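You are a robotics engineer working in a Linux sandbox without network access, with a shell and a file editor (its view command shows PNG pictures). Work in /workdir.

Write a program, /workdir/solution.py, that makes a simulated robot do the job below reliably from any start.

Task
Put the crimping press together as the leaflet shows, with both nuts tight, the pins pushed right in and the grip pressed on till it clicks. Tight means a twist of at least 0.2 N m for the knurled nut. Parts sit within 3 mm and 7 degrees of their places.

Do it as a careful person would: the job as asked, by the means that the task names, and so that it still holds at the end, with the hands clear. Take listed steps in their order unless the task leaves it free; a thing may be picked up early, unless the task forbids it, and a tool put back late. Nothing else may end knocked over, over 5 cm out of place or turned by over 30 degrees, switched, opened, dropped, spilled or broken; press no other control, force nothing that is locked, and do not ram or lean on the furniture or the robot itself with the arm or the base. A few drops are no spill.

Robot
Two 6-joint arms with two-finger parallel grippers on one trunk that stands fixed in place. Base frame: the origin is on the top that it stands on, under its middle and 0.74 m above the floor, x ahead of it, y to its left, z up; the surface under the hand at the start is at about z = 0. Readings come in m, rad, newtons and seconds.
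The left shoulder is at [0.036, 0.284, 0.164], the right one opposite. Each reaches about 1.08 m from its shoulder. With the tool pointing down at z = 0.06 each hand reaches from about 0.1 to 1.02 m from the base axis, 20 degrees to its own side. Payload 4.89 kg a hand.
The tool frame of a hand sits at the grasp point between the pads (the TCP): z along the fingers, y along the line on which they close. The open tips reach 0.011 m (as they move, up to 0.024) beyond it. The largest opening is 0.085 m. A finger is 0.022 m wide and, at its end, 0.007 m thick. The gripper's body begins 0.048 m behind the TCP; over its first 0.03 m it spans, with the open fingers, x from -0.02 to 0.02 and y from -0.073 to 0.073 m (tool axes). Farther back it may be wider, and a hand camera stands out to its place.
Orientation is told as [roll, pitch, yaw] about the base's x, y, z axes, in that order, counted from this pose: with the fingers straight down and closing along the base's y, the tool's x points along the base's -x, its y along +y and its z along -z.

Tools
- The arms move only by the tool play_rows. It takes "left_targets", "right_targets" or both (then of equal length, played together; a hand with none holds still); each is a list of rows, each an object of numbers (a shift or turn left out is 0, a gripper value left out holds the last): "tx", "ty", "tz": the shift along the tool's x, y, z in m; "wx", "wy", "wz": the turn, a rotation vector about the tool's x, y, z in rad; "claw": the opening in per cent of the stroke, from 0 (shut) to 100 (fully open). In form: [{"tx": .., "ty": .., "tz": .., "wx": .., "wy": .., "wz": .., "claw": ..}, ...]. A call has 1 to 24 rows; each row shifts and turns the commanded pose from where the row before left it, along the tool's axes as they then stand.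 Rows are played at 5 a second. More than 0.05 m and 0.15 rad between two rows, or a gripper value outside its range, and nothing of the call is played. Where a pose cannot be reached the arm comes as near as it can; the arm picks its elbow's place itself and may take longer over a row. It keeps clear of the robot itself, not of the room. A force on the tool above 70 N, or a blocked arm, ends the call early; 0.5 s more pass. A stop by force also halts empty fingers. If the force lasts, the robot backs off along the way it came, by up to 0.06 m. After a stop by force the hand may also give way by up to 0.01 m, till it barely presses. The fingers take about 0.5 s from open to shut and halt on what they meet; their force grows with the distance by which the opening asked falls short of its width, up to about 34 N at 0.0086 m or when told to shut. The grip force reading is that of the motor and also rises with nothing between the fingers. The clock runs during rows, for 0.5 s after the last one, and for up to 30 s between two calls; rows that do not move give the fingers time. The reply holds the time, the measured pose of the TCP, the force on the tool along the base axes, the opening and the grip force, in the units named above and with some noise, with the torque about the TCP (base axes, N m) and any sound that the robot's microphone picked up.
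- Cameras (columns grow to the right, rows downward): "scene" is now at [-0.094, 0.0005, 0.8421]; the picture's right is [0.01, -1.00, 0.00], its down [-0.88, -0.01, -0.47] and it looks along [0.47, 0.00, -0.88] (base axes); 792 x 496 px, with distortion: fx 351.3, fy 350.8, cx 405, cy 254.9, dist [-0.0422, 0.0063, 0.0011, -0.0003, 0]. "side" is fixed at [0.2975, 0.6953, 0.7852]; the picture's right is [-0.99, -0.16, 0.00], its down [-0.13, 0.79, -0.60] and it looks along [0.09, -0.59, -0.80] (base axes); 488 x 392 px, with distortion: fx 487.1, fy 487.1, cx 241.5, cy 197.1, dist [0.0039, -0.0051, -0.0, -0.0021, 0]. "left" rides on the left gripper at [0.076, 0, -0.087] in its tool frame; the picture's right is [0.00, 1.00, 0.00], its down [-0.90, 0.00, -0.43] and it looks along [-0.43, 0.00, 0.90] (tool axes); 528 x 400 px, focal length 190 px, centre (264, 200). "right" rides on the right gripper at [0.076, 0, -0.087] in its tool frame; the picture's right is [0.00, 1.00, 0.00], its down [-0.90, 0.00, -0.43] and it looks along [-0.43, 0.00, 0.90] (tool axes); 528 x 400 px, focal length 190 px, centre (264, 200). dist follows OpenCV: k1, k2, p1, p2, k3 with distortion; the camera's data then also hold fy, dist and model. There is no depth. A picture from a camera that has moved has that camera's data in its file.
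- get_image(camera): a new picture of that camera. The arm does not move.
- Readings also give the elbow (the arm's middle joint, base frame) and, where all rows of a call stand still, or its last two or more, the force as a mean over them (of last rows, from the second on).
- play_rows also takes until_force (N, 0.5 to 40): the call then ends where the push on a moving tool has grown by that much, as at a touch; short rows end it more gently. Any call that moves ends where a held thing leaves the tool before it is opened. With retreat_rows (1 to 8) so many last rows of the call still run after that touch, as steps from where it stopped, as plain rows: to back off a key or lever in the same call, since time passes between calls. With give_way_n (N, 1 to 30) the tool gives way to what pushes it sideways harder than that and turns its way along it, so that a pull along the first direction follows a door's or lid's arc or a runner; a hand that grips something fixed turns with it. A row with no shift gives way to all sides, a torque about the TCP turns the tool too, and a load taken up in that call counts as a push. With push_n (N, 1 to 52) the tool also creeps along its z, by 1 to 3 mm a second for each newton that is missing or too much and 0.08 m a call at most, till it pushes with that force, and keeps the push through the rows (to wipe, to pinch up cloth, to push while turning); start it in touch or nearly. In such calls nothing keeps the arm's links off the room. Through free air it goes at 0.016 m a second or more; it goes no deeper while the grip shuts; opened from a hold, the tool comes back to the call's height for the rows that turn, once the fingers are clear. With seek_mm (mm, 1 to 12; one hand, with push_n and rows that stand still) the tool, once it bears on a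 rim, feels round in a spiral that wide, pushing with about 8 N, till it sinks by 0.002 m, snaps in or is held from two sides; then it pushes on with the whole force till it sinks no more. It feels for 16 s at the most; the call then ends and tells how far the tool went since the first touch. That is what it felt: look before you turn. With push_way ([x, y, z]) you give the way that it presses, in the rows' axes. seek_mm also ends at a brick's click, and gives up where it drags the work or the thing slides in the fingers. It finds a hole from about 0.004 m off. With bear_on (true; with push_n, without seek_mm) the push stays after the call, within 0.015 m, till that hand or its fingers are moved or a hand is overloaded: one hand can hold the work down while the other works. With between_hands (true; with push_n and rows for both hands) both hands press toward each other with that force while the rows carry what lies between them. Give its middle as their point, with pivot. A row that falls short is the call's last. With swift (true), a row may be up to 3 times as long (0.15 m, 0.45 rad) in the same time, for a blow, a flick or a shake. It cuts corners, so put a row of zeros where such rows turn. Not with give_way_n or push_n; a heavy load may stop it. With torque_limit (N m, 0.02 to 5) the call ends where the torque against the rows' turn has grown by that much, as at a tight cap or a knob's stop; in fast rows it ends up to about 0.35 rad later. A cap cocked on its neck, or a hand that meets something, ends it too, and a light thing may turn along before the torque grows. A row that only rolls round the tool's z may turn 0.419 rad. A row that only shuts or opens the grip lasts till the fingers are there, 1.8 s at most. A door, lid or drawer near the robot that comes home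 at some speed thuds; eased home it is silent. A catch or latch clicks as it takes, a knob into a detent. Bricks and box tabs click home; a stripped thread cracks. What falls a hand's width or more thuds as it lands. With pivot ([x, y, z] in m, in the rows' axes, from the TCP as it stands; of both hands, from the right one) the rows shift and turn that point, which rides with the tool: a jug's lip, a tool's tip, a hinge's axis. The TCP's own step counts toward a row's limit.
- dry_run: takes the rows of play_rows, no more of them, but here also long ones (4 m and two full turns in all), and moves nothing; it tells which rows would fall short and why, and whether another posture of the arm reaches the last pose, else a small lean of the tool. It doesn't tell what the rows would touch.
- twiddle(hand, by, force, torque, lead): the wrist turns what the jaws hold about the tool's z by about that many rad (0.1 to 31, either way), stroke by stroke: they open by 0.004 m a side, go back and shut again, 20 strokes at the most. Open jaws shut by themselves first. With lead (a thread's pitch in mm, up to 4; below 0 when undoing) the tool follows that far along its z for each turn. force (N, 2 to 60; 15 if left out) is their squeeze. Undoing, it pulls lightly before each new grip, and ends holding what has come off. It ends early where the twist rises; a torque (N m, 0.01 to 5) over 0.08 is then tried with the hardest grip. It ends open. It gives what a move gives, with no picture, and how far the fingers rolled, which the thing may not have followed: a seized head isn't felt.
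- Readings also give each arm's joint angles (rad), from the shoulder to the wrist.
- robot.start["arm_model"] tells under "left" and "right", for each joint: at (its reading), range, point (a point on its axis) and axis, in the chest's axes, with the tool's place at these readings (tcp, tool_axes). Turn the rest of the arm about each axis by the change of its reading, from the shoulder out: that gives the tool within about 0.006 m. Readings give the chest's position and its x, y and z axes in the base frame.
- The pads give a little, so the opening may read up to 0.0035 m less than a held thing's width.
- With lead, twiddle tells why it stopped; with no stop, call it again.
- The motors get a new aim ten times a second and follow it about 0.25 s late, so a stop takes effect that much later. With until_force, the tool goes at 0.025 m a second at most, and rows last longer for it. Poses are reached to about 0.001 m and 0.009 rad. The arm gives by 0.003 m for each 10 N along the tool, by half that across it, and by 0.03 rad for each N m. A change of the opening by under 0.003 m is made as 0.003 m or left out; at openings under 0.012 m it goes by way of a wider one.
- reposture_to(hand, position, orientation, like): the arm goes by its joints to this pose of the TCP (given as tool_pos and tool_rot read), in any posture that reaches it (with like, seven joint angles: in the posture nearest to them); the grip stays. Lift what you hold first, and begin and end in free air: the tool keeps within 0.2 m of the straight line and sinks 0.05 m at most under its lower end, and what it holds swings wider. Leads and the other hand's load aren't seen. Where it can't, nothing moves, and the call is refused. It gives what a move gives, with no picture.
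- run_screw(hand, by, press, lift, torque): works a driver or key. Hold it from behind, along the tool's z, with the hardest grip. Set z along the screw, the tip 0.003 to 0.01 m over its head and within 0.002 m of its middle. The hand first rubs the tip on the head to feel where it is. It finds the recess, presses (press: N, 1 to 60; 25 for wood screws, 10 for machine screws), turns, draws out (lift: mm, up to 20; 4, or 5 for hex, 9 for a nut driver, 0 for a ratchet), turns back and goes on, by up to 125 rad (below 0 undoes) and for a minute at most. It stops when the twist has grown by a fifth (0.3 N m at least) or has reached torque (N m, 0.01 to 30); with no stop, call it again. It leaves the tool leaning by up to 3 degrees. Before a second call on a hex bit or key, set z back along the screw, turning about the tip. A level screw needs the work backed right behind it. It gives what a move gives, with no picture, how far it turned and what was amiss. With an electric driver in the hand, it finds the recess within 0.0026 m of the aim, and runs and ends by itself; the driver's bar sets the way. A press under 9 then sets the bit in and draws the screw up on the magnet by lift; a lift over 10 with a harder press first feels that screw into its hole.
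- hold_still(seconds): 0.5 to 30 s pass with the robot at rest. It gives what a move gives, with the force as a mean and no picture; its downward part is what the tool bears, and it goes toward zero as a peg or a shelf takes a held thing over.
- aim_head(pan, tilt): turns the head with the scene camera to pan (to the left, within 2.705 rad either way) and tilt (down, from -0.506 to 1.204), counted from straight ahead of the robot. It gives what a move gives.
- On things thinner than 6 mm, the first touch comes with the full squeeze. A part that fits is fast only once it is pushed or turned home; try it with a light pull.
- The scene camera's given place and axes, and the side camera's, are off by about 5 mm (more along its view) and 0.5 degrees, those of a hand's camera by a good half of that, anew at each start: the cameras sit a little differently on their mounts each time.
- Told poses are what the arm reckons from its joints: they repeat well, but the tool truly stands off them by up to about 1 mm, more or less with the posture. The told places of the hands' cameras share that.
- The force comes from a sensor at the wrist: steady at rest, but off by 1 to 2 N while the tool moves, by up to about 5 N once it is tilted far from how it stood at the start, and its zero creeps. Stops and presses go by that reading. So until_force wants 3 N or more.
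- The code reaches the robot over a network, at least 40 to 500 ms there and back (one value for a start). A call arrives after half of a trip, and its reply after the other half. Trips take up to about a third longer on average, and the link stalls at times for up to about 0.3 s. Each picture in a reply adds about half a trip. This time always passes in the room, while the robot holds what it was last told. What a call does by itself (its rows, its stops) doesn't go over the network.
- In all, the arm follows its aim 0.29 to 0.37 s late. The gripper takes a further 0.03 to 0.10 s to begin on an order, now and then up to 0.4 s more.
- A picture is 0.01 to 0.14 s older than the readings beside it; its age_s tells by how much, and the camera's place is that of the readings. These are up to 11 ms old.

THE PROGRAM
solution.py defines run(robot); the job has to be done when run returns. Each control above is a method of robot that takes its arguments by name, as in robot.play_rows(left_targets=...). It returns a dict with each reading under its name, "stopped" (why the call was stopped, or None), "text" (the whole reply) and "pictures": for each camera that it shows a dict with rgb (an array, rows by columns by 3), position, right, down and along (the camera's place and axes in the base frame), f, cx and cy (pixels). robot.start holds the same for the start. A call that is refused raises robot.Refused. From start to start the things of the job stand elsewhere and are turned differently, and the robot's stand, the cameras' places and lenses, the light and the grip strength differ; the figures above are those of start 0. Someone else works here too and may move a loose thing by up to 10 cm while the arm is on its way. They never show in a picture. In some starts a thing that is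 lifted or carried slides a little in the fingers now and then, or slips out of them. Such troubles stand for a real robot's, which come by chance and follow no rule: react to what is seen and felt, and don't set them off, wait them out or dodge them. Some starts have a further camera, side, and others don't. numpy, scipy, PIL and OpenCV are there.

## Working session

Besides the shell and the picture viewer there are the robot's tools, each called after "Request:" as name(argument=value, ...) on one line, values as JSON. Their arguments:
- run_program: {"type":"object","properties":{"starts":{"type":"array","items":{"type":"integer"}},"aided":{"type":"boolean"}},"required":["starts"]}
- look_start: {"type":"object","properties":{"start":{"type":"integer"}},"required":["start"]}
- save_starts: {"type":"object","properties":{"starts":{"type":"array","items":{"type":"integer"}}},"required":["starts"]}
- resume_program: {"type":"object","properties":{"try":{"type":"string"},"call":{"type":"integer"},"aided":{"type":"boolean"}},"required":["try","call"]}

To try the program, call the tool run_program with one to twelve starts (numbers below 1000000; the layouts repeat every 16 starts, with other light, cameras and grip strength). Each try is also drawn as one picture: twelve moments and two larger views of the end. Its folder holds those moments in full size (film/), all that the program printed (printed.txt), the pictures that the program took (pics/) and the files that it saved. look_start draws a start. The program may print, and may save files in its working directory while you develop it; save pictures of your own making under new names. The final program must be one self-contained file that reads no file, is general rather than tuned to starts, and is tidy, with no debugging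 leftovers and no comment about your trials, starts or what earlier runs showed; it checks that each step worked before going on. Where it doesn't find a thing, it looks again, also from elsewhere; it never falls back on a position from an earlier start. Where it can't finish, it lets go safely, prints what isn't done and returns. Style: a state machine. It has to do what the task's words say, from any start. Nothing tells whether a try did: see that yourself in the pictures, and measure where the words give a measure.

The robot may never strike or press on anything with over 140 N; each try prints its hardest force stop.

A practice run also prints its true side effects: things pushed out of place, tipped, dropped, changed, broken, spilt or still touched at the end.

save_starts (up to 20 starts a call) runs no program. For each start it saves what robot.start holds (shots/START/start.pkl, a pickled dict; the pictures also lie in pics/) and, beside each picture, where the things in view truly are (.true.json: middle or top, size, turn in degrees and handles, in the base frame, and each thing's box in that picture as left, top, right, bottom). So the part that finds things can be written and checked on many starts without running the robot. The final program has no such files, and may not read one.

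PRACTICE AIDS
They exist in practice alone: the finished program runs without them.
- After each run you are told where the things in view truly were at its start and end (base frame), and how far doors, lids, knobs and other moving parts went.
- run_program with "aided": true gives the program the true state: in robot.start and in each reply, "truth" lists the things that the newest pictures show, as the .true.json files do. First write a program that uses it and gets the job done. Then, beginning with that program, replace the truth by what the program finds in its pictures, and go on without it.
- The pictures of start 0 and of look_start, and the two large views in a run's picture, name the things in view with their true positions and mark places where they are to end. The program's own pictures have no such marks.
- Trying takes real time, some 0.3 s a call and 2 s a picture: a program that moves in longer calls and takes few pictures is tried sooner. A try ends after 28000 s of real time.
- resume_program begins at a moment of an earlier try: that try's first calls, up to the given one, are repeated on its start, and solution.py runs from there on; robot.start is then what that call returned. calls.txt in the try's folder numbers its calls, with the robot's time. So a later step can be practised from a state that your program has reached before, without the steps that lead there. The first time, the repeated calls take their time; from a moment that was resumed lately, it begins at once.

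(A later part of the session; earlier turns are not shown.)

```bash
cd /workdir; cat src/50_picture.py src/55_find.py
```

```text
# ---------------------------------------------------------------- pictures

def ramp(value, low, high):
    return np.clip((value - low) / (high - low), 0, 1)


def sample(image, pixels):
    """The image's values at an array of pixels."""
    flat = np.float32(pixels).reshape(-1, pixels.shape[-2], 2)
    return cv2.remap(image, flat, None, cv2.INTER_LINEAR).reshape(pixels.shape[:-1] + image.shape[2:])


def colour_cues(rgb):
    """For each colour of the kit, a map from 0 to 1 of where the picture has it."""
    r, g, b = cv2.split(np.log(cv2.GaussianBlur(np.float32(rgb), (0, 0), 0.7) + 6))
    light = (r + 2 * g + b) / 4
    around = cv2.morphologyEx(cv2.resize(light, None, fx=0.25, fy=0.25, interpolation=cv2.INTER_AREA),
                              cv2.MORPH_CLOSE, np.ones((15, 15), np.uint8))
    shade = cv2.resize(around, light.shape[::-1]) - light
    red = ramp(r - g - 0.25 * np.maximum(g - b - 0.4, 0), 0.28, 0.42)
    green = ramp(g - r, 0.22, 0.4) * ramp(g - b, 0, 0.08)
    brass = ramp(g - b, 0.56, 0.76) * (1 - red)
    plain = (1 - red) * (1 - green) * (1 - brass)
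    return {'red': red, 'green': green, 'brass': brass, 'dark': plain * ramp(shade, 0.4, 0.85),
            'grey': plain * ramp(r - b, 0.36, 0.2)}


def in_sight(points, eye, bodies):
    """Which points lie behind none of the bodies."""
    ranges = np.linalg.norm(points - eye, axis=1)
    rays, shown = (points - eye) / ranges[:, None], np.ones(len(points), bool)
    for shape, T in bodies:
        local_eye, local_rays = (eye - T[:3, 3]) @ T[:3, :3], rays @ T[:3, :3]
        offset = shape.middle - local_eye
        toward = local_rays @ offset
        along = np.clip(toward, 0, ranges)
        near = shown & (offset @ offset - 2 * along * toward + along ** 2 < (shape.radius + 1) ** 2)
        if near.any():
            shown[near] = ~shape.hides(local_eye + (ranges[near, None] - 2.5) * local_rays[near], local_eye, 0.5)
    return shown


class Estimate:
    """A pose that fits may change, with the spread that it is known to beforehand.

    Changes are counted as shift and turn along the axes, and about the origin, of the frame `about`.
    """

    def __init__(self, T, spread=None, about=None):
        self.pose, self.spread = T, spread
        self.about = T if about is None else about
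        self.moved = np.zeros(6)

    def change(self, step):
        new = self.about @ pose(step[:3]) @ turn(step[3:])
        self.pose, self.about = new @ inverse(self.about) @ self.pose, pose(new[:3, 3], self.about[:3, :3])
        self.moved += step


class Picture:
    """A picture from a hand's camera, with the hand as it stood."""

    def __init__(self, shot, tool, mount, opening):
        self.rgb, self.tool, self.mount, self.opening = shot['rgb'], tool, mount, opening
        self.f, self.middle = shot['f'], np.array([shot['cx'], shot['cy']]) - 0.5
        self.size = np.array(self.rgb.shape[1::-1])
        self.bodies = [(hand_shape(round(opening)), tool)]
        smooth = cv2.GaussianBlur(np.sqrt(self.rgb / np.float32(255)), (0, 0), 0.7)
        self.slopes = [cv2.Sobel(smooth, -1, *order) / 8 for order in ((1, 0), (0, 1))]

    @property
    def pose(self):
        return self.tool @ self.mount.pose

    def cues(self):
        cues = colour_cues(self.rgb)
        grey = cues.pop('grey') * cv2.erode(self.cover(self.wood), np.ones((5, 5), np.uint8))
        edges = np.tanh(np.sqrt(sum(slope ** 2 for slope in self.slopes).sum(2)) / 0.05)
        return {**cues, 'dark': np.maximum(cues['dark'], 0.7 * grey), 'steel': np.maximum(grey, edges)}

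    def past_hand(self):
        return 1 - self.cover(self.bodies)

    def project(self, local):
        """Pixels of points given in the camera's frame."""
        return self.middle + self.f * local[..., :2] / np.maximum(local[..., 2:], 1)

    def pixels(self, points):
        return self.project(apply(inverse(self.pose), points))

    def cover(self, bodies):
        """A mask of the pixels that the bodies cover."""
        mask = np.zeros(self.size[::-1], np.uint8)
        for shape, T in bodies:
            for corners in shape.pieces:
                local = apply(inverse(self.pose) @ T, corners)
                front, back = local[local[:, 2] > 10], local[local[:, 2] <= 10, None]
                if len(front):
                    cuts = front + (back - front) * (front[:, 2:] - 10) / (front[:, 2:] - back[..., 2:])
                    outline = self.project(np.vstack([front, cuts.reshape(-1, 3)]))
                    cv2.fillConvexPoly(mask, cv2.convexHull(np.int32(8 * outline)), 1, shift=3)
        return mask

    def shows(self, points, bodies):
        """Which points lie in the picture and behind neither the hand nor the bodies."""
        inside = (abs(self.pixels(points) - self.size / 2) < self.size / 2 - 3).all(1)
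        return inside & in_sight(points, self.pose[:3, 3], self.bodies + list(bodies))

    def steepness(self, pixels, normals):
        """How strongly the picture changes across the normals."""
        across = sum(sample(slope, pixels) * np.float32(normals[..., k, None]) for k, slope in enumerate(self.slopes))
        return np.sqrt(np.einsum('...k,...k', across, across))


class Sighting:
    """The edges that a shape should show in a picture, in the pose carrier @ estimate.pose @ offset.

    The bodies may hide it; with None, not even the hand does.
    """

    def __init__(self, picture, shape, estimate, bodies=(), carrier=np.eye(4), offset=np.eye(4), weight=1.0):
        self.picture, self.shape, self.estimate = picture, shape, estimate
        self.bodies, self.carrier, self.offset, self.weight = bodies, carrier, offset, weight

    @property
    def pose(self):
        return self.carrier @ self.estimate.pose @ self.offset

    def edges(self):
        """Edge points in the camera's frame, their pixels, outward normals and lengths there, and which are outline."""
        picture, T = self.picture, self.pose
        seen = inverse(picture.pose) @ T
        points, tangents, lengths, outline = self.shape.contour(inverse(seen)[:3, 3])
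        if self.bodies is not None and len(points):
            shown = picture.shows(apply(T, points), self.bodies)
            points, tangents, lengths, outline = (values[shown] for values in (points, tangents, lengths, outline))
        local = apply(seen, points)
        pixels = picture.project(local)
        along = picture.project(apply(seen, points + 0.01 * tangents)) - pixels
        stretch = np.linalg.norm(along, axis=1) + 1e-9
        normals = along[:, ::-1] * (-1, 1) / stretch[:, None]
        return local, pixels, normals, np.minimum(lengths * stretch / 0.01, 4), outline

    def support(self, shifts, colour=None, every=1):
        """For each shift of the shape, rough evidence for it in the picture."""
        local, _, normals, lengths, outline = (values[::every] for values in self.edges())
        if len(local) < 3:
            return np.zeros(len(shifts))
        picture = self.picture
        pixels = picture.project(local + (shifts @ (inverse(picture.pose) @ self.carrier)[:3, :3].T)[:, None])
        steep, aside = picture.steepness(pixels, normals), picture.steepness(pixels, normals[:, ::-1] * (-1, 1))
        evidence = np.tanh((steep - 0.8 * aside) / (0.025 if colour == 'steel' else 0.04)) - 0.35
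        if colour not in (None, 'steel'):
            inside, outside = (sample(picture.cues[colour], pixels + side * normals) for side in (-1.6, 1.6))
            evidence += 0.4 * outline * (inside - outside) + 0.2 * (inside - 0.7)
        return evidence @ lengths

    def nearest_edges(self, pixels, normals, reach):
        """Offsets along the normals to the picture's nearest edges, and how clear these are, from 0 to 1."""
        steps = np.linspace(-reach, reach, 13 if reach < 4 else 25)
        steep = self.picture.steepness(pixels[:, None] + steps[:, None] * normals[:, None], normals[:, None])
        before, here, after = steep[:, :-2], steep[:, 1:-1], steep[:, 2:]
        merit = np.where((here >= before) & (here > after), np.sqrt(here) * np.exp(-(steps[1:-1] / reach) ** 2), 0)
        peak = steps[1:-1][merit.argmax(1)]
        around = pixels + (peak + np.c_[[-0.7, 0, 0.7]])[..., None] * normals
        low, top, high = self.picture.steepness(around, normals)
        top_aside = self.picture.steepness(around[1], normals[:, ::-1] * (-1, 1))
        offsets = peak + 0.7 * np.clip(0.5 * (low - high) / np.minimum(low - 2 * top + high, -1e-9), -0.7, 0.7)
        return offsets, (merit.max(1) > 0) * np.tanh(np.maximum(top - 0.7 * top_aside - 0.002, 0) / 0.018)

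    def agreement(self, colour=None):
        """The evidence for the shape just where it is, from its edges and its colour; and the length of its edges."""
        _, pixels, normals, lengths, outline = self.edges()
        if len(pixels) < 3:
            return 0.0, 0.0
        offsets, clear = self.nearest_edges(pixels, normals, 2.5)
        evidence = (clear * np.exp(-(offsets / 1.1) ** 2) - np.where(outline, 0.35, 0.3)) @ lengths
        if colour not in (None, 'steel'):
            covered = self.picture.cover([(self.shape, self.pose)])
            x, y, w, h = cv2.boundingRect(covered)
            area = np.s_[y:y + h, x:x + w]
            filled = ((self.picture.cues[colour][area] - 0.35) * covered[area] * self.picture.past_hand[area]).sum()
            evidence += filled * distance(self.picture.pose, self.pose) / 1500
        return evidence, lengths.sum()

    def matches(self, reach):
        """Offsets to the picture's nearest edges, their weights, and how they answer to the estimate and the mount."""
        local, pixels, normals, lengths, _ = self.edges()
        if len(local) < 3:
            return None
        picture = self.picture
        offsets, clear = self.nearest_edges(pixels, normals, reach)
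        pull = np.c_[normals, -(normals * local[:, :2]).sum(1) / local[:, 2]] * (picture.f / local[:, 2:])
        answers = []
        for frame in (inverse(picture.pose) @ self.carrier @ self.estimate.about,
                      inverse(picture.mount.pose) @ picture.mount.about):
            answers.append(np.c_[pull @ frame[:3, :3], cross(local - frame[:3, 3], pull) @ frame[:3, :3]])
        return offsets, self.weight * lengths * clear ** 2 / 4, answers[0], -answers[1]


def adjust(sightings, estimates, reaches=(4, 3, 2, 2)):
    """Change the estimates so that the edges of the sightings meet those in the pictures."""
    stiffness = np.concatenate([np.array(e.spread, float) ** -2 for e in estimates])
    for reach in reaches:
        rows = [np.zeros((0, 2 + len(stiffness)))]
        for sighting in sightings:
            found = sighting.matches(reach)
            if found:
                offsets, weights, by_pose, by_mount = found
                rows.append(np.column_stack([offsets, weights] + [
                    by_pose * (e is sighting.estimate) + by_mount * (e is sighting.picture.mount) for e in estimates]))
        offsets, weights, J = np.split(np.vstack(rows), (1, 2), axis=1)
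        moved, step = np.concatenate([e.moved for e in estimates]), np.zeros(len(stiffness))
        for tolerance in np.array([1, 0.6, 0.4, 0.3, 0.25]) * reach:
            w = weights / (1 + ((offsets - J @ step[:, None]) / tolerance) ** 2) / 0.5 ** 2
            step = np.linalg.solve(J.T @ (J * w) + np.diag(stiffness), (J * w).T @ offsets[:, 0] - stiffness * moved)
        for estimate, part in zip(estimates, step.reshape(-1, 6)):
            estimate.change(part)


def lattice(step, *spans):
    """Shifts along x, y and z, each up to its span either way."""
    return np.stack(np.meshgrid(*[step * np.arange(-(s // step), s // step + 1) for s in spans]), -1).reshape(-1, 3)


def agreement(sightings, colour=None):
    """The summed evidence of the sightings, and its share of the length of their edges."""
    evidence, length = np.sum([s.agreement(colour) for s in sightings] + [(0, 30)], 0)
    return evidence, evidence / length


# ---------------------------------------------------------------- finding the kit and its parts

CELL = 3.0
PLAN = np.stack(np.mgrid[-60:750:CELL, -660:660:CELL, :1], -1)[:, :, 0]


def bar_peaks(plan, length, width, yaws, count):
    """The places where a bar of that size fits a plan view best: (share of it filled, pose) pairs."""
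    half = int(np.hypot(length, width) / 2 / CELL) + 5
    around = CELL * np.stack(np.mgrid[-half:half + 1, -half:half + 1, :1], -1)[:, :, 0]
    scores = []
    for yaw in yaws:
        x, y, _ = np.moveaxis(apply(turn(-yaw * Z), around), 2, 0)
        outside = np.maximum(abs(x) - length / 2, abs(y) - width / 2)
        inner, rim = outside < 0, (outside > 4) & (outside < 14)
        scores.append(cv2.filter2D(np.float32(plan), -1, inner / inner.sum() - 0.7 * rim / rim.sum(),
                                   borderType=cv2.BORDER_CONSTANT))
    best, peaks = np.max(scores, 0), []
    for _ in range(count):
        i, j = np.unravel_index(best.argmax(), best.shape)
        peaks.append((best[i, j], pose(PLAN[i, j]) @ turn(yaws[np.argmax([s[i, j] for s in scores])] * Z)))
        cv2.circle(best, (int(j), int(i)), int(max(18, length / 3) / CELL), -1, -1)
    return peaks


def find_base(shot):
    """The press frame, to about a centimetre, from the green of the base in the head camera's picture; or None."""
    local = (PLAN + BASE_TOP * Z - 1000 * shot['position']) @ np.stack([shot['right'], shot['down'], shot['along']], 1)
    lens = np.array([[shot['f'], 0, shot['cx']], [0, shot.get('fy', shot['f']), shot['cy']], [0, 0, 1]])
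    pixels = cv2.projectPoints(local.reshape(-1, 3), np.zeros(3), np.zeros(3), lens, shot.get('dist'))[0]
    green = sample(colour_cues(shot['rgb'])['green'], pixels.reshape(*PLAN.shape[:2], 2)) * (local[..., 2] > 0)
    share, T = bar_peaks(green, 104, 200, np.arange(-60, 61, 2) * DEG, 1)[0]
    return T @ shift(x=10) if share > 0.4 else None


def calibrate(frame, pictures):
    """Fit the press frame and the cameras' mounts to the base, the board and each hand's own finger pads."""
    mounts, pads = list({id(p.mount): p.mount for p in pictures}.values()), []
    for mount in mounts:
        own = [p for p in pictures if p.mount is mount]
        fingers, shifts = Shape([pad(own[0].opening, s) for s in SIDES]), lattice(1.5, 9, 9, 12)
        pads += [Sighting(p, fingers, Estimate(np.eye(4)), None, p.tool) for p in own]
        offset = shifts[sum(s.support(shifts, every=4) for s in pads[-len(own):]).argmax()]
        mount.change(np.r_[-offset @ mount.about[:3, :3], 0, 0, 0])
    guesses, shifts = [frame @ turn(yaw * DEG * Z) for yaw in (-2, 0, 2)], lattice(2.5, 26, 26, 0)
    scores = np.array([sum(Sighting(p, BASE, Estimate(T)).support(shifts, every=7) for p in pictures) for T in guesses])
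    k, j = np.unravel_index(scores.argmax(), scores.shape)
    base = Estimate(pose(shifts[j]) @ guesses[k], (10, 10, 0.3, 1e-3, 1e-3, 0.1))
    sightings = [Sighting(p, BASE, base) for p in pictures]
    board = [Sighting(p, BOARD, base, [(BASE, base.pose)], weight=0.3) for p in pictures]
    adjust(sightings + board + pads, [base] + mounts, (5, 4, 3, 2, 2))
    return base.pose if agreement(sightings)[1] > 0.1 else None


Guess = namedtuple('Guess', 'evidence share kind pose flat')
FLAT, FREE = (5, 5, 0.4, 0.004, 0.004, 0.3), (5, 5, 4, 0.25, 0.25, 0.3)


def strongest(guesses):
    return max(guesses, key=lambda guess: guess.evidence)


def overlap(a, b):
    """Whether two parts, or guesses of them, take the same room."""
    inner = 0.75 * a.kind.shape.skin[::3] + 0.25 * np.r_[a.kind.shape.middle, 0]
    return b.kind.shape.gap(b.pose, placed(a.pose, inner), 1.0) < 0


def is_within(spot, guess):
    return np.linalg.norm(placed(guess.pose, guess.kind.shape.skin)[:, :2] - spot[:2], axis=1).min() < 7


class Finder:
    """Finds parts in a set of pictures."""

    def __init__(self, world, pictures):
        self.world, self.pictures = world, pictures
        for picture in pictures:
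            picture.wood = [(BOARD, world.frame)]

    def views_of(self, centre, skip, count=4):
        """The nearest pictures that show a place, each with the bodies that may stand in the way."""
        bodies = self.world.bodies([TABLE, BOARD, *skip])
        around, views = centre + lattice(8, 8, 8, 0), []
        for p in sorted(self.pictures, key=lambda p: np.linalg.norm(p.pose[:3, 3] - centre)):
            if len(views) < count and p.shows(around, bodies).mean() > 0.5:
                views.append(p)
        return views, bodies

    def spots(self, kind, count):
        """Where the pictures agree on something of that kind's colour and size that is not yet accounted for."""
        low, high = kind.shape.corners.min(0), kind.shape.corners.max(0)
        length = (high - low).max()
        ground = self.world.ground(PLAN)
        heights = (8, 25, 46) if kind is PUNCH else (12,)
        votes, weights = np.zeros((2, len(heights)) + ground.shape)
        for p in self.pictures:
            known = p.cover(p.bodies + self.world.bodies([TABLE, BOARD, BASE]) + [(POSTS, self.world.frame)])
            open_ = 1 - np.float32(cv2.dilate(known, np.ones((5, 5), np.uint8)))
            cue = p.cues[kind.colour] * (1 - p.cover([(BASE, self.world.frame)]) if kind.colour in ('green', 'steel') else 1)
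            for k, height in enumerate(heights):
                local = apply(inverse(p.pose), PLAN + (ground + height)[..., None] * Z)
                pixels = p.project(local)
                weight = sample(open_, pixels) * (250 / np.linalg.norm(local, axis=2)) ** 3
                votes[k] += weight * sample(np.float32(cue), pixels)
                weights[k] += weight
        plans = votes / (weights + 0.12) * self.world.is_open(PLAN)
        if length > 100:
            return [T for share, T in bar_peaks(plans[0], length, 30 if kind.colour != 'steel' else 14,
                                                np.arange(0, 180, 3) * DEG, 2) if share > 0.1]
        return [T for share, T in bar_peaks(np.mean(plans, 0) + np.max(plans, 0), 22, 22, [0], count) if share > 0.2]

    def rest_poses(self, kind, spot, usual):
        """The usual, or the other, ways in which a part may lie over a spot: (pose, spread) pairs."""
        shape, centre = kind.shape, spot[:3, 3]
        outward, gap = self.world.board_edge(centre)
        found = []
        for k, (down, period) in enumerate(kind.downs):
            level = swing(down, -Z)
            if shape.radius > 60:
                long_axis = heading(level[:3, :3] @ Y)
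                yaws = heading(spot[:3, 0]) - long_axis + np.add.outer(np.arange(0, period, np.pi), [-0.04, 0, 0.04]).ravel()
            else:
                yaws = np.arange(0, period, 18 * DEG) if period else [0.0]
            leans = (0, 18, 36) if gap < 18 and k == 0 and shape.radius < 30 else (0,)
            for yaw, lean in itertools.product(yaws, [lean for lean in leans if usual == (k + lean == 0)]):
                T = pose(centre) @ turn(cross(Z, outward) * lean * DEG) @ turn(yaw * Z) @ level @ pose(-shape.middle)
                if lean or gap > 18:
                    found.append((self.world.dropped(shape, T), FREE if lean else FLAT))
                else:
                    found += [(shift(z=z - apply(T, shape.corners)[:, 2].min()) @ T, FLAT) for z in (0, BOARD_TOP)]
        return found

    def refine(self, kind, T, spread, views, bodies):
        estimate = Estimate(T, spread, pose(apply(T, kind.shape.middle)))
        sightings = [Sighting(p, kind.shape, estimate, bodies) for p in views]
        adjust(sightings, [estimate], (3, 2) if spread is FLAT else (5, 3, 3, 2))
        evidence, share = agreement(sightings, kind.colour)
        trust = (1 - 0.1 * (spread is FREE)) * (1 - 0.1 * np.clip(abs(self.world.gap_to_rest(kind, estimate.pose)) - 1.5, 0, 6))
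        return Guess(evidence * trust, share * trust, kind, estimate.pose, spread is FLAT)

    def identify(self, kind, guesses, views, span, tries=3):
        """The best pose for a kind among guesses that lie close together."""
        shifts, ranked = lattice(max(2, span / 6), span, span, 0), []
        for T, spread in guesses:
            support = sum(Sighting(p, kind.shape, Estimate(T), None).support(shifts, kind.colour, 3) for p in views[0][:3])
            ranked.append((-support.max(), len(ranked), pose(shifts[support.argmax()]) @ T, spread))
        return strongest(self.refine(kind, T, spread, *views) for _, _, T, spread in sorted(ranked)[:tries])

    def examine(self, kinds, spot, skip=()):
        """For each kind, its best pose at a spot.  Other ways to lie are tried where the usual one fits badly."""
        centre = spot[:3, 3] * (1, 1, 0)
        views = self.views_of(centre + (self.world.ground(centre) + 14) * Z, skip)
        if not views[0]:
            return []
        found = {}
        for usual in (True, False):
            for kind in kinds:
                guess = self.identify(kind, self.rest_poses(kind, spot, usual), views, kind.leeway, 2 if usual else 4)
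                found[kind] = strongest([guess, found.get(kind, guess)])
            best = strongest(found.values())
            found[best.kind] = strongest([best, self.refine(best.kind, best.pose, FREE, *views)])
            if best.share > 0.55 and found[best.kind] is best:
                break
        return list(found.values())

    def at_home(self, kind, skip=()):
        """The best pose for a part in its holder, where it may also have tipped."""
        homes = [self.world.frame @ home for home in kind.homes]
        views = (self.views_of(apply(homes[0], kind.shape.middle) + 10 * Z, [HOLDERS, *skip])[0],
                 self.world.bodies([TABLE, BOARD, *skip]))
        return strongest(self.refine(kind, home, FREE if k else FLAT, *views) for k, home in enumerate(homes))

    def search(self, kinds):
        """Add the parts of these kinds that the world lacks and that the pictures show."""
        world = self.world
        for kind in [k for k in kinds if k.homes and world.lacks(k)]:
            guess = self.at_home(kind)
            if guess.share > kind.sure:
                world.things.append(Thing(kind, guess.pose, guess.flat))
        for group in SEARCH_ORDER:
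            wanted = [k for k in group if k in kinds and world.lacks(k)]
            if not wanted:
                continue
            places = []
            for spot in self.spots(wanted[0], sum(map(world.lacks, wanted)) + (6 if PUNCH in wanted else 2)):
                if not any(is_within(spot[:3, 3], g) for place in places for g in place if g.share > 0.45):
                    places.append(self.examine(wanted, spot))
                if sum(strongest(place).share > 0.45 for place in places if place) >= sum(map(world.lacks, wanted)):
                    break
            self.assign(wanted, [place for place in places if place])

    def assign(self, kinds, places):
        """Give each lacking part the place that makes the best whole."""
        world, apart = self.world, []
        for place in sorted(places, key=lambda place: -strongest(place).evidence):
            if not any(overlap(strongest(place), strongest(other)) for other in apart):
                apart.append(place)
        slots = [k for k, kind in enumerate(kinds) for _ in range(world.lacks(kind))]
        worth = np.array([[max(place[k].share, 0) * (place[k].evidence / max(strongest(place).evidence, 1)) for k in slots]
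                          for place in apart]).reshape(-1, len(slots))
        for i, j in zip(*linear_sum_assignment(worth, maximize=True)):
            guess = apart[i][slots[j]]
            if guess.share > guess.kind.sure and not any(overlap(guess, thing) for thing in world.things):
                world.things.append(Thing(guess.kind, guess.pose, guess.flat))
```

```bash
cd /workdir; cat dev/hook.py dev/mk.py dev/lib.py dev/e7.py dev/e8.py tmp/v1.py tmp/t8.py tmp/p5.sh tmp/t5.py; ls runs
```

```text
# ---- dev hook
import pickle, time, base64, traceback
np.set_printoptions(precision=2, suppress=True, linewidth=250)
RESUME = None
STOP_AT = 99
SKIP = []
_job = None
def note(*a): print(f'  [{_job.rig.calls} {_job.rig.reading["clock"]:.0f}s]', *a)
def off(A, B):
    D = inverse(A) @ B
    return f'<{D[:3, 3]} {(turn_of(D) * 1000).round().astype(int)}>'
def snapshot(job):
    kk = {k: i for i, k in enumerate(KINDS)}
    return dict(frame=job.world.frame, things=[(kk[t.kind], t.pose, t.flat, t.fitted) for t in job.world.things],
                mounts=[a.mount.pose for a in job.rig.arms], done=LEAFLET.index(job.todo[0]) if job.todo else 17, rounds=job.rounds,
                held=[(kk[a.held.kind], a.held_at) if a.held else None for a in job.rig.arms],
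                aims=[a.aim for a in job.rig.arms], calls=job.rig.calls, model=job.model)
_call, _look, _choose = Rig.call, Arm.look, Job.choose
_log, _looks, _snaps = [], [], []
def call(self, name, **kw):
    self.calls += 1
    t = time.time()
    r = _call(self, name, **kw)
    _log.append((self.calls, name, {k: v for k, v in kw.items() if 'targets' not in k}, r['text'], self.reading['clock'], time.time() - t))
    return r
def look(self):
    p = _look(self)
    _looks.append(dict(side=self.side, tool=p.tool, opening=p.opening, state=getattr(_job, 'now', None), **snapshot(_job)))
    return p
def choose(self):
    _snaps.append(snapshot(self))
    if self.todo and LEAFLET.index(self.todo[0]) >= STOP_AT: return State.DONE
    s = _choose(self)
    if s is State.APPROACH:
        g = self.grasp
        note('==', self.thing.kind.name, 'REST' * (self.step is not self.todo[0]), g.arm.side, f'cost {g.cost:.1f} hold {g.hold.cost:.1f} lean {lean_of(g.pick) / DEG:.0f}->{lean_of(g.delivery.place @ g.hold.tool) / DEG:.0f} short {g.delivery.short}', self.thing.centre.round())
    return s
Rig.call, Arm.look, Job.choose, Rig.calls = call, look, choose, 0
def _tag(name):
    f = getattr(Job, name)
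    def g(self):
        self.now = name
        return f(self)
    setattr(Job, name, g)
for _s in State:
    if hasattr(Job, _s.name.lower()): _tag(_s.name.lower())
def run(robot):
    global _job
    t0, state = time.time(), State.FIND_BASE
    snap = pickle.loads(base64.b64decode(RESUME)) if RESUME else None
    if snap: robot.start.update(snap['model'])
    job = _job = Job(robot)
    job.model = {k: robot.start[k] for k in ('arm_model', 'chest position')}
    if snap:
        job.world.frame, job.rounds, job.rig.calls, state = snap['frame'], snap['rounds'], snap['calls'], State.CHOOSE
        for k, T, flat, fitted in snap['things']:
            job.world.things.append(Thing(KINDS[k], T, flat)); job.world.things[-1].fitted = fitted
        for a, m, aim in zip(job.rig.arms, snap['mounts'], snap['aims']): a.mount.pose, a.aim = m, aim
        job.todo = job.todo[snap['done']:]
    job.todo = [s for s in job.todo if s.kind not in SKIP]
    try: job.run(state)
    except Exception: traceback.print_exc(); print(traceback.format_exc()[-1500:])
    pickle.dump(dict(looks=_looks, snaps=_snaps, log=_log), open('dev.pkl', 'wb'))
    print('clock', job.rig.reading['clock'], 'real', round(time.time() - t0), 'cpu', round(time.process_time()))
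#!/usr/bin/env python3
"""mk.py [run_dir done] [stop=N] [extra.py]: build solution.py with the dev hook; prints the call to resume from."""
import sys,glob,pickle,base64,ast
a=sys.argv[1:]; s=''.join(open(f).read() for f in sorted(glob.glob('/workdir/src/*.py')))+open('/workdir/dev/hook.py').read()
for x in [x for x in a if x.startswith('stop=')]: s=s.replace('STOP_AT = 99','STOP_AT = '+x[5:]); a.remove(x)
for x in [x for x in a if x.startswith('skip=')]: s=s.replace('SKIP = []','SKIP = ['+x[5:]+']'); a.remove(x)
for x in [x for x in a if x.endswith('.py')]: s+='\n'+open(x).read(); a.remove(x)
if a:
    d=glob.glob(f'/workdir/runs/{a[0]}*')[0]; snaps=[k for k in pickle.load(open(d+'/dev.pkl','rb'))['snaps'] if k['done']==int(a[1])]
    k=snaps[int(a[2]) if len(a)>2 else 0]
    s=s.replace('RESUME = None','RESUME = '+repr(base64.b64encode(pickle.dumps(k)).decode())); print(d,'call',k['calls'])
ast.parse(s); open('/workdir/solution.py','w').write(s); print(s.count('\n'),'lines')
import glob,pickle,sys,os,time,json
for _f in sorted(glob.glob('/workdir/src/*.py')): exec(compile(open(_f).read(),_f,'exec'))
sys.path.insert(0,'/workdir/tmp')
from vw import tile
def start(s): return pickle.load(open(f'/workdir/shots/{s}/start.pkl','rb'))
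def survey(s):
    d=pickle.load(open(glob.glob(f'/workdir/runs/00[56]_start{s}/survey.pkl')[0],'rb'))
    mounts={k:Estimate(CAMERA,(3,3,3,.006,.006,.006)) for k in('left','right')}
    pics=[Picture(v['shot'],v['tool'],mounts[v['side']],v['opening']) for v in d['views']]
    for p,v in zip(pics,d['views']): p.name=v['side']+v['name']; p.shot=v['shot']; p.read=v['tool']
    return d['frame'],pics,mounts
def truth(s):
    seen={}
    for f in glob.glob(f'/workdir/shots/{s}/pics/*.true.json'):
        for t in json.load(open(f))['things']: seen[(t['name'],tuple(t['centre']))]=t
    return [(n,np.array(c)*1000,t) for (n,c),t in sorted(seen.items())]
def show(p,centre,k=4,w=200,h=200,items=(),label='',img=None):
    c=p.pixels(np.array([centre],float))[0]
    M=np.array([[-k,0,k*c[0]+w/2],[0,-k,k*c[1]+h/2]])
    im=cv2.warpAffine(np.ascontiguousarray(p.rgb[:,:,::-1] if img is None else img),M,(w,h),flags=cv2.INTER_CUBIC); im=(255*(im/255.)**0.8).astype(np.uint8)
    for shape,T in items:
        u=Sighting(p,shape,Estimate(T),None).edges()[1]
        for a in u@M[:,:2].T+M[:,2]:
            if abs(a).max()<5000: cv2.circle(im,tuple(np.round(a*4).astype(int)),3,(255,0,255),-1,cv2.LINE_AA,2)
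    cv2.putText(im,label,(3,12),0,0.42,(0,0,255),1)
    return im
np.set_printoptions(precision=2,suppress=True,linewidth=200)
def calibrated(s):
    F,pics,m=survey(s); f=f'/workdir/tmp/cal{s}.pkl'
    if not os.path.exists(f): G=calibrate(F,pics); pickle.dump((G,{k:v.pose for k,v in m.items()}),open(f,'wb'))
    G,mm=pickle.load(open(f,'rb'))
    for k in m: m[k].pose=mm[k]
    return G,pics
def bestviews(pics,c,n,bodies=()):
    ok=[p for p in pics if p.shows(np.array([c],float),bodies)[0]]
    return sorted(ok,key=lambda p:np.linalg.norm(p.pose[:3,3]-c))[:n]
def closeup(name,side,s=2,d='runs/003_start2'):
    shot=pickle.load(open(f'/workdir/{d}/v_{name}.pkl','rb'))
    G,mm=pickle.load(open(f'/workdir/tmp/cal{s}.pkl','rb'))
    axes=Rotation.from_matrix(np.stack([shot['right'],shot['down'],shot['along']],1)).as_matrix()
    tool=pose(1000*shot['position'],axes)@inverse(CAMERA)@shift(-0.28,0.48,0)
    p=Picture(shot,tool,Estimate(mm[side]),85); p.wood=[(BOARD,G)]; p.name=name; return p
def found(s):
    K={k.name:k for k in KINDS}
    return [Thing(K[n],T) for n,T in pickle.load(open(f'/workdir/tmp/found{s}.pkl','rb'))[0]]
class FakeRobot:
    Refused=RuntimeError
    def __init__(s,i): s.start=start(i)
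FEET=[np.array(v,float) for v in([60,420,0],[60,-420,0],[-15,0,0])]
def note(*a): print('   ',*a)
def off(A,B):
    D=inverse(A)@B
    return f'<{D[:3,3]} {(turn_of(D)*1000).round().astype(int)}>'
class Rec:
    """One recorded look: picture, world, held part."""
    def __init__(s,d,l):
        s.d,s.l,s.call,s.state,s.side,s.done=d,l,l['calls'],l['state'],l['side'],l['done']; s.i=['left','right'].index(s.side)
        s.held=l['held'][s.i]; s.name=f"{os.path.basename(d)[:3]}s{d.split('start')[1]}c{s.call}"
    def world(s):
        w=World(s.l['frame'],FEET)
        for k,T,flat,fitted in s.l['things']: w.things.append(Thing(KINDS[k],T,flat)); w.things[-1].fitted=fitted
        return w
    def picture(s):
        f=s.l['file']
        shot=dict(rgb=cv2.imread(f+'.png')[:,:,::-1].copy(),**{k:s.l[k] for k in('f','cx','cy')}) if 'f' in s.l else None
        if shot is None:
            j=json.load(open(f+'.json')); shot=dict(rgb=cv2.imread(f+'.png')[:,:,::-1].copy(),f=j['f'],cx=j['cx'],cy=j['cy'])
        p=Picture(shot,s.l['tool'],Estimate(s.l['mounts'][s.i],(3,3,3,.006,.006,.006)),s.l['opening']); p.wood=[(BOARD,s.l['frame'])]; p.name=s.name
        return p
    @property
    def arm(s):
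        import types
        return types.SimpleNamespace(held=Thing(KINDS[s.held[0]],np.eye(4)),held_at=s.held[1],opening=s.l['opening'],pose=s.l['tool'])
    @property
    def watch(s):
        import types
        return Watch(types.SimpleNamespace(world=s.world))
def recs(pat,state=None):
    out=[]
    for d in sorted(glob.glob(f'/workdir/runs/{pat}' if 'start' in pat else f'/workdir/runs/{pat}*')):
        if not os.path.exists(d+'/dev.pkl'): continue
        ls=pickle.load(open(d+'/dev.pkl','rb'))['looks']
        fs=sorted((f[:-4] for f in glob.glob(d+'/pics/*.png') if f.endswith(('_left.png','_right.png'))),key=lambda f:int(os.path.basename(f).split('_')[0]))
        for l,f in zip(ls,fs[-len(ls):]):
            assert f.endswith(l['side']); l['file']=f
        out+=[Rec(d,l) for l in ls if state in(None,l['state'])]
    return out
def calls(pat): return pickle.load(open(glob.glob(f'/workdir/runs/{pat}')[0]+'/dev.pkl','rb'))['log']
_check = Job.check
def check(self):
    kind = self.thing.kind
    s = _check(self)
    if kind is LEVER:
        F = self.world.frame
        for i, x, y, z, pitch, yaw in [(1, 115, 0, 152, -75, 180), (1, 130, -60, 152, -60, 130), (1, -170, 0, 152, -45, 0), (0, -105, 0, 152, -75, 0), (0, -105, 0, 162, -75, 0)]:
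            arm = self.rig.arms[i]; arm.other.park()
            try:
                arm.travel(F @ shift(x, y, z) @ hanging(yaw * DEG, pitch * DEG) @ pose(-CAMERA[:3, 3]), STROKE, rest=2); self.watch.look(arm)
            except Trouble as e: print(x, e)
    return s
Job.check = check
def brief(r): return [l for l in r['text'].split('\n') if not l.startswith(('left', 'right', 'chest', 'head', 'clock'))]
_put = Fitting.put
def put(self):
    arm = self.arm
    first, limit, last = (8, 13, -5) if self.step.kind is PIVOT_PIN else (self.step.run - 3, 32, -22)
    self.thread(first)
    f0 = arm.read('wrist_force') * 0
    for back in np.arange(first, last, -0.75 if self.step.kind is PIVOT_PIN else -1.25):
        r = arm.play([self.at(back), self.at(back)])
        F = arm.read('wrist_force')
        note(f'cmd {back:.2f} left {self.left:.2f} push {-F @ self.way:.1f}', F, brief(r))
        if -F @ self.way > limit or 'click' in r['text'] and 0: break
    arm.move(self.at(self.left + 0.5), 1, rest=1)
    note('relaxed', self.left, arm.read('wrist_force'))
Fitting.put = put
exec(open('dev/lib.py').read())
# in-hand crops: v1.py pattern [kind names]
ims=[]
for r in recs(sys.argv[1],'align'):
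    if not r.held: continue
    kind=KINDS[r.held[0]]
    if len(sys.argv)>2 and not any(a in kind.name for a in sys.argv[2:]): continue
    T=r.picture.tool@r.held[1]; c=apply(T,kind.shape.middle)
    k=5 if kind.shape.radius<30 else 1.5
    ims+=[show(r.picture,c,k,320,320,label=r.name+' '+kind.name),show(r.picture,c,k,320,320,[(kind.shape,T)])]
tile(ims,'tmp/a.png',1920 if len(ims)>8 else 1280)
exec(open('dev/lib.py').read())
for s in map(int,sys.argv[1:]):
    G=pickle.load(open(f'tmp/cal{s}.pkl','rb'))[0]; rig=Rig(FakeRobot(s)); w=rig.world=World(G,FEET); w.things=found(s); P=Planner(rig)
    print('start',s)
    for st in LEAFLET:
        t=time.time(); loose=[t for t in w.things if t.kind is st.kind and not t.fitted]
        if not loose: continue
        th=loose[0]; g=P.grasp(th,st); tag=''
        if not g: g=P.grasp(th,P.rest_step(th)); tag='REGRASP'
        if not g: print('  ',st.kind.name,'NONE',th.centre,round(time.time()-t,1))
        else:
            end=g.delivery.place@g.hold.tool
            if len(sys.argv)<4 or g.cost>8 or tag: print(f"   {st.kind.name:15s} {tag} {g.arm.side[0]} cost {g.cost:.1f} hold {g.hold.cost:.1f} w{g.hold.width:.0f}+{g.opening-g.hold.width:.0f} pick lean {lean_of(g.pick)/DEG:.0f} yaw {heading(-g.pick[:3,0])/DEG:.0f} | end lean {lean_of(end)/DEG:.0f} yaw {heading(-end[:3,0])/DEG:.0f} short {g.delivery.short} dc {g.delivery.cost:.1f} t {time.time()-t:.1f} at {th.centre.round()}",flush=True)
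        th.pose=G@st.place; th.fitted=True
export OMP_NUM_THREADS=1 OPENBLAS_NUM_THREADS=1; (python3 tmp/t5.py 0 1 2 3 4 5 6 7 > tmp/o1.txt 2>&1 & python3 tmp/t5.py 8 9 10 11 12 13 14 15 > tmp/o2.txt 2>&1; wait); cat tmp/o1.txt tmp/o2.txt
exec(open('dev/lib.py').read())
FEET=[np.array(v,float) for v in([60,420,0],[60,-420,0],[-15,0,0])]
for s in map(int,sys.argv[1:] or range(16)):
    G,pics=calibrated(s); t=time.time()
    w=World(G,FEET); f=Finder(w,pics); f.search(KINDS); dt=time.time()-t
    out=[]; used=set()
    def sh(th):
        g=[g for g in f.log if g.pose is th.pose]; return '%.2f'%g[0].share if g else 'h'
    for n,c,t in truth(s):
        cand=[(np.linalg.norm(th.centre-c),i) for i,th in enumerate(w.things) if th.kind.name==n]
        if not cand or min(cand)[0]>12: out.append(f'MISSED {n} {c}'); continue
        e,i=min(cand); th=w.things[i]; used.add(i); tilt=angle(th.pose[:3,2],Z)/DEG
        if len(th.kind.symmetries)>1 and th.kind is not DIE: tilt=min(tilt,180-tilt)
        bad=e>2.5+(th.kind is LEVER) or (abs(tilt-t['tilt'])>8 and th.kind is not LEVER)
        if bad or (sh(th)!='h' and float(sh(th))<0.3): out.append(f"{n} e={e:.1f} tilt {tilt:.0f}/{t['tilt']} sh {sh(th)}")
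    for i,th in enumerate(w.things):
        if i not in used: out.append(f'+{th.kind.name} {th.centre.round()} t{angle(th.pose[:3,2],Z)/DEG:.0f} sh {sh(th)}')
    print(s,'%.0fs'%dt,'; '.join(out),flush=True)
    pickle.dump(([(t.kind.name,t.pose) for t in w.things],[(g.evidence,g.share,g.kind.name,g.pose) for g in f.log]),open(f'tmp/found{s}.pkl','wb'))
002_start0
003_start2
004_start2
005_start0
005_start1
005_start3
005_start4
006_start10
006_start11
006_start12
006_start13
006_start14
006_start15
006_start2
006_start5
006_start6
006_start7
006_start8
006_start9
007_start12
007_start5
008_start5
009_start5
010_start5
011_start5
012_start5
013_start5
```

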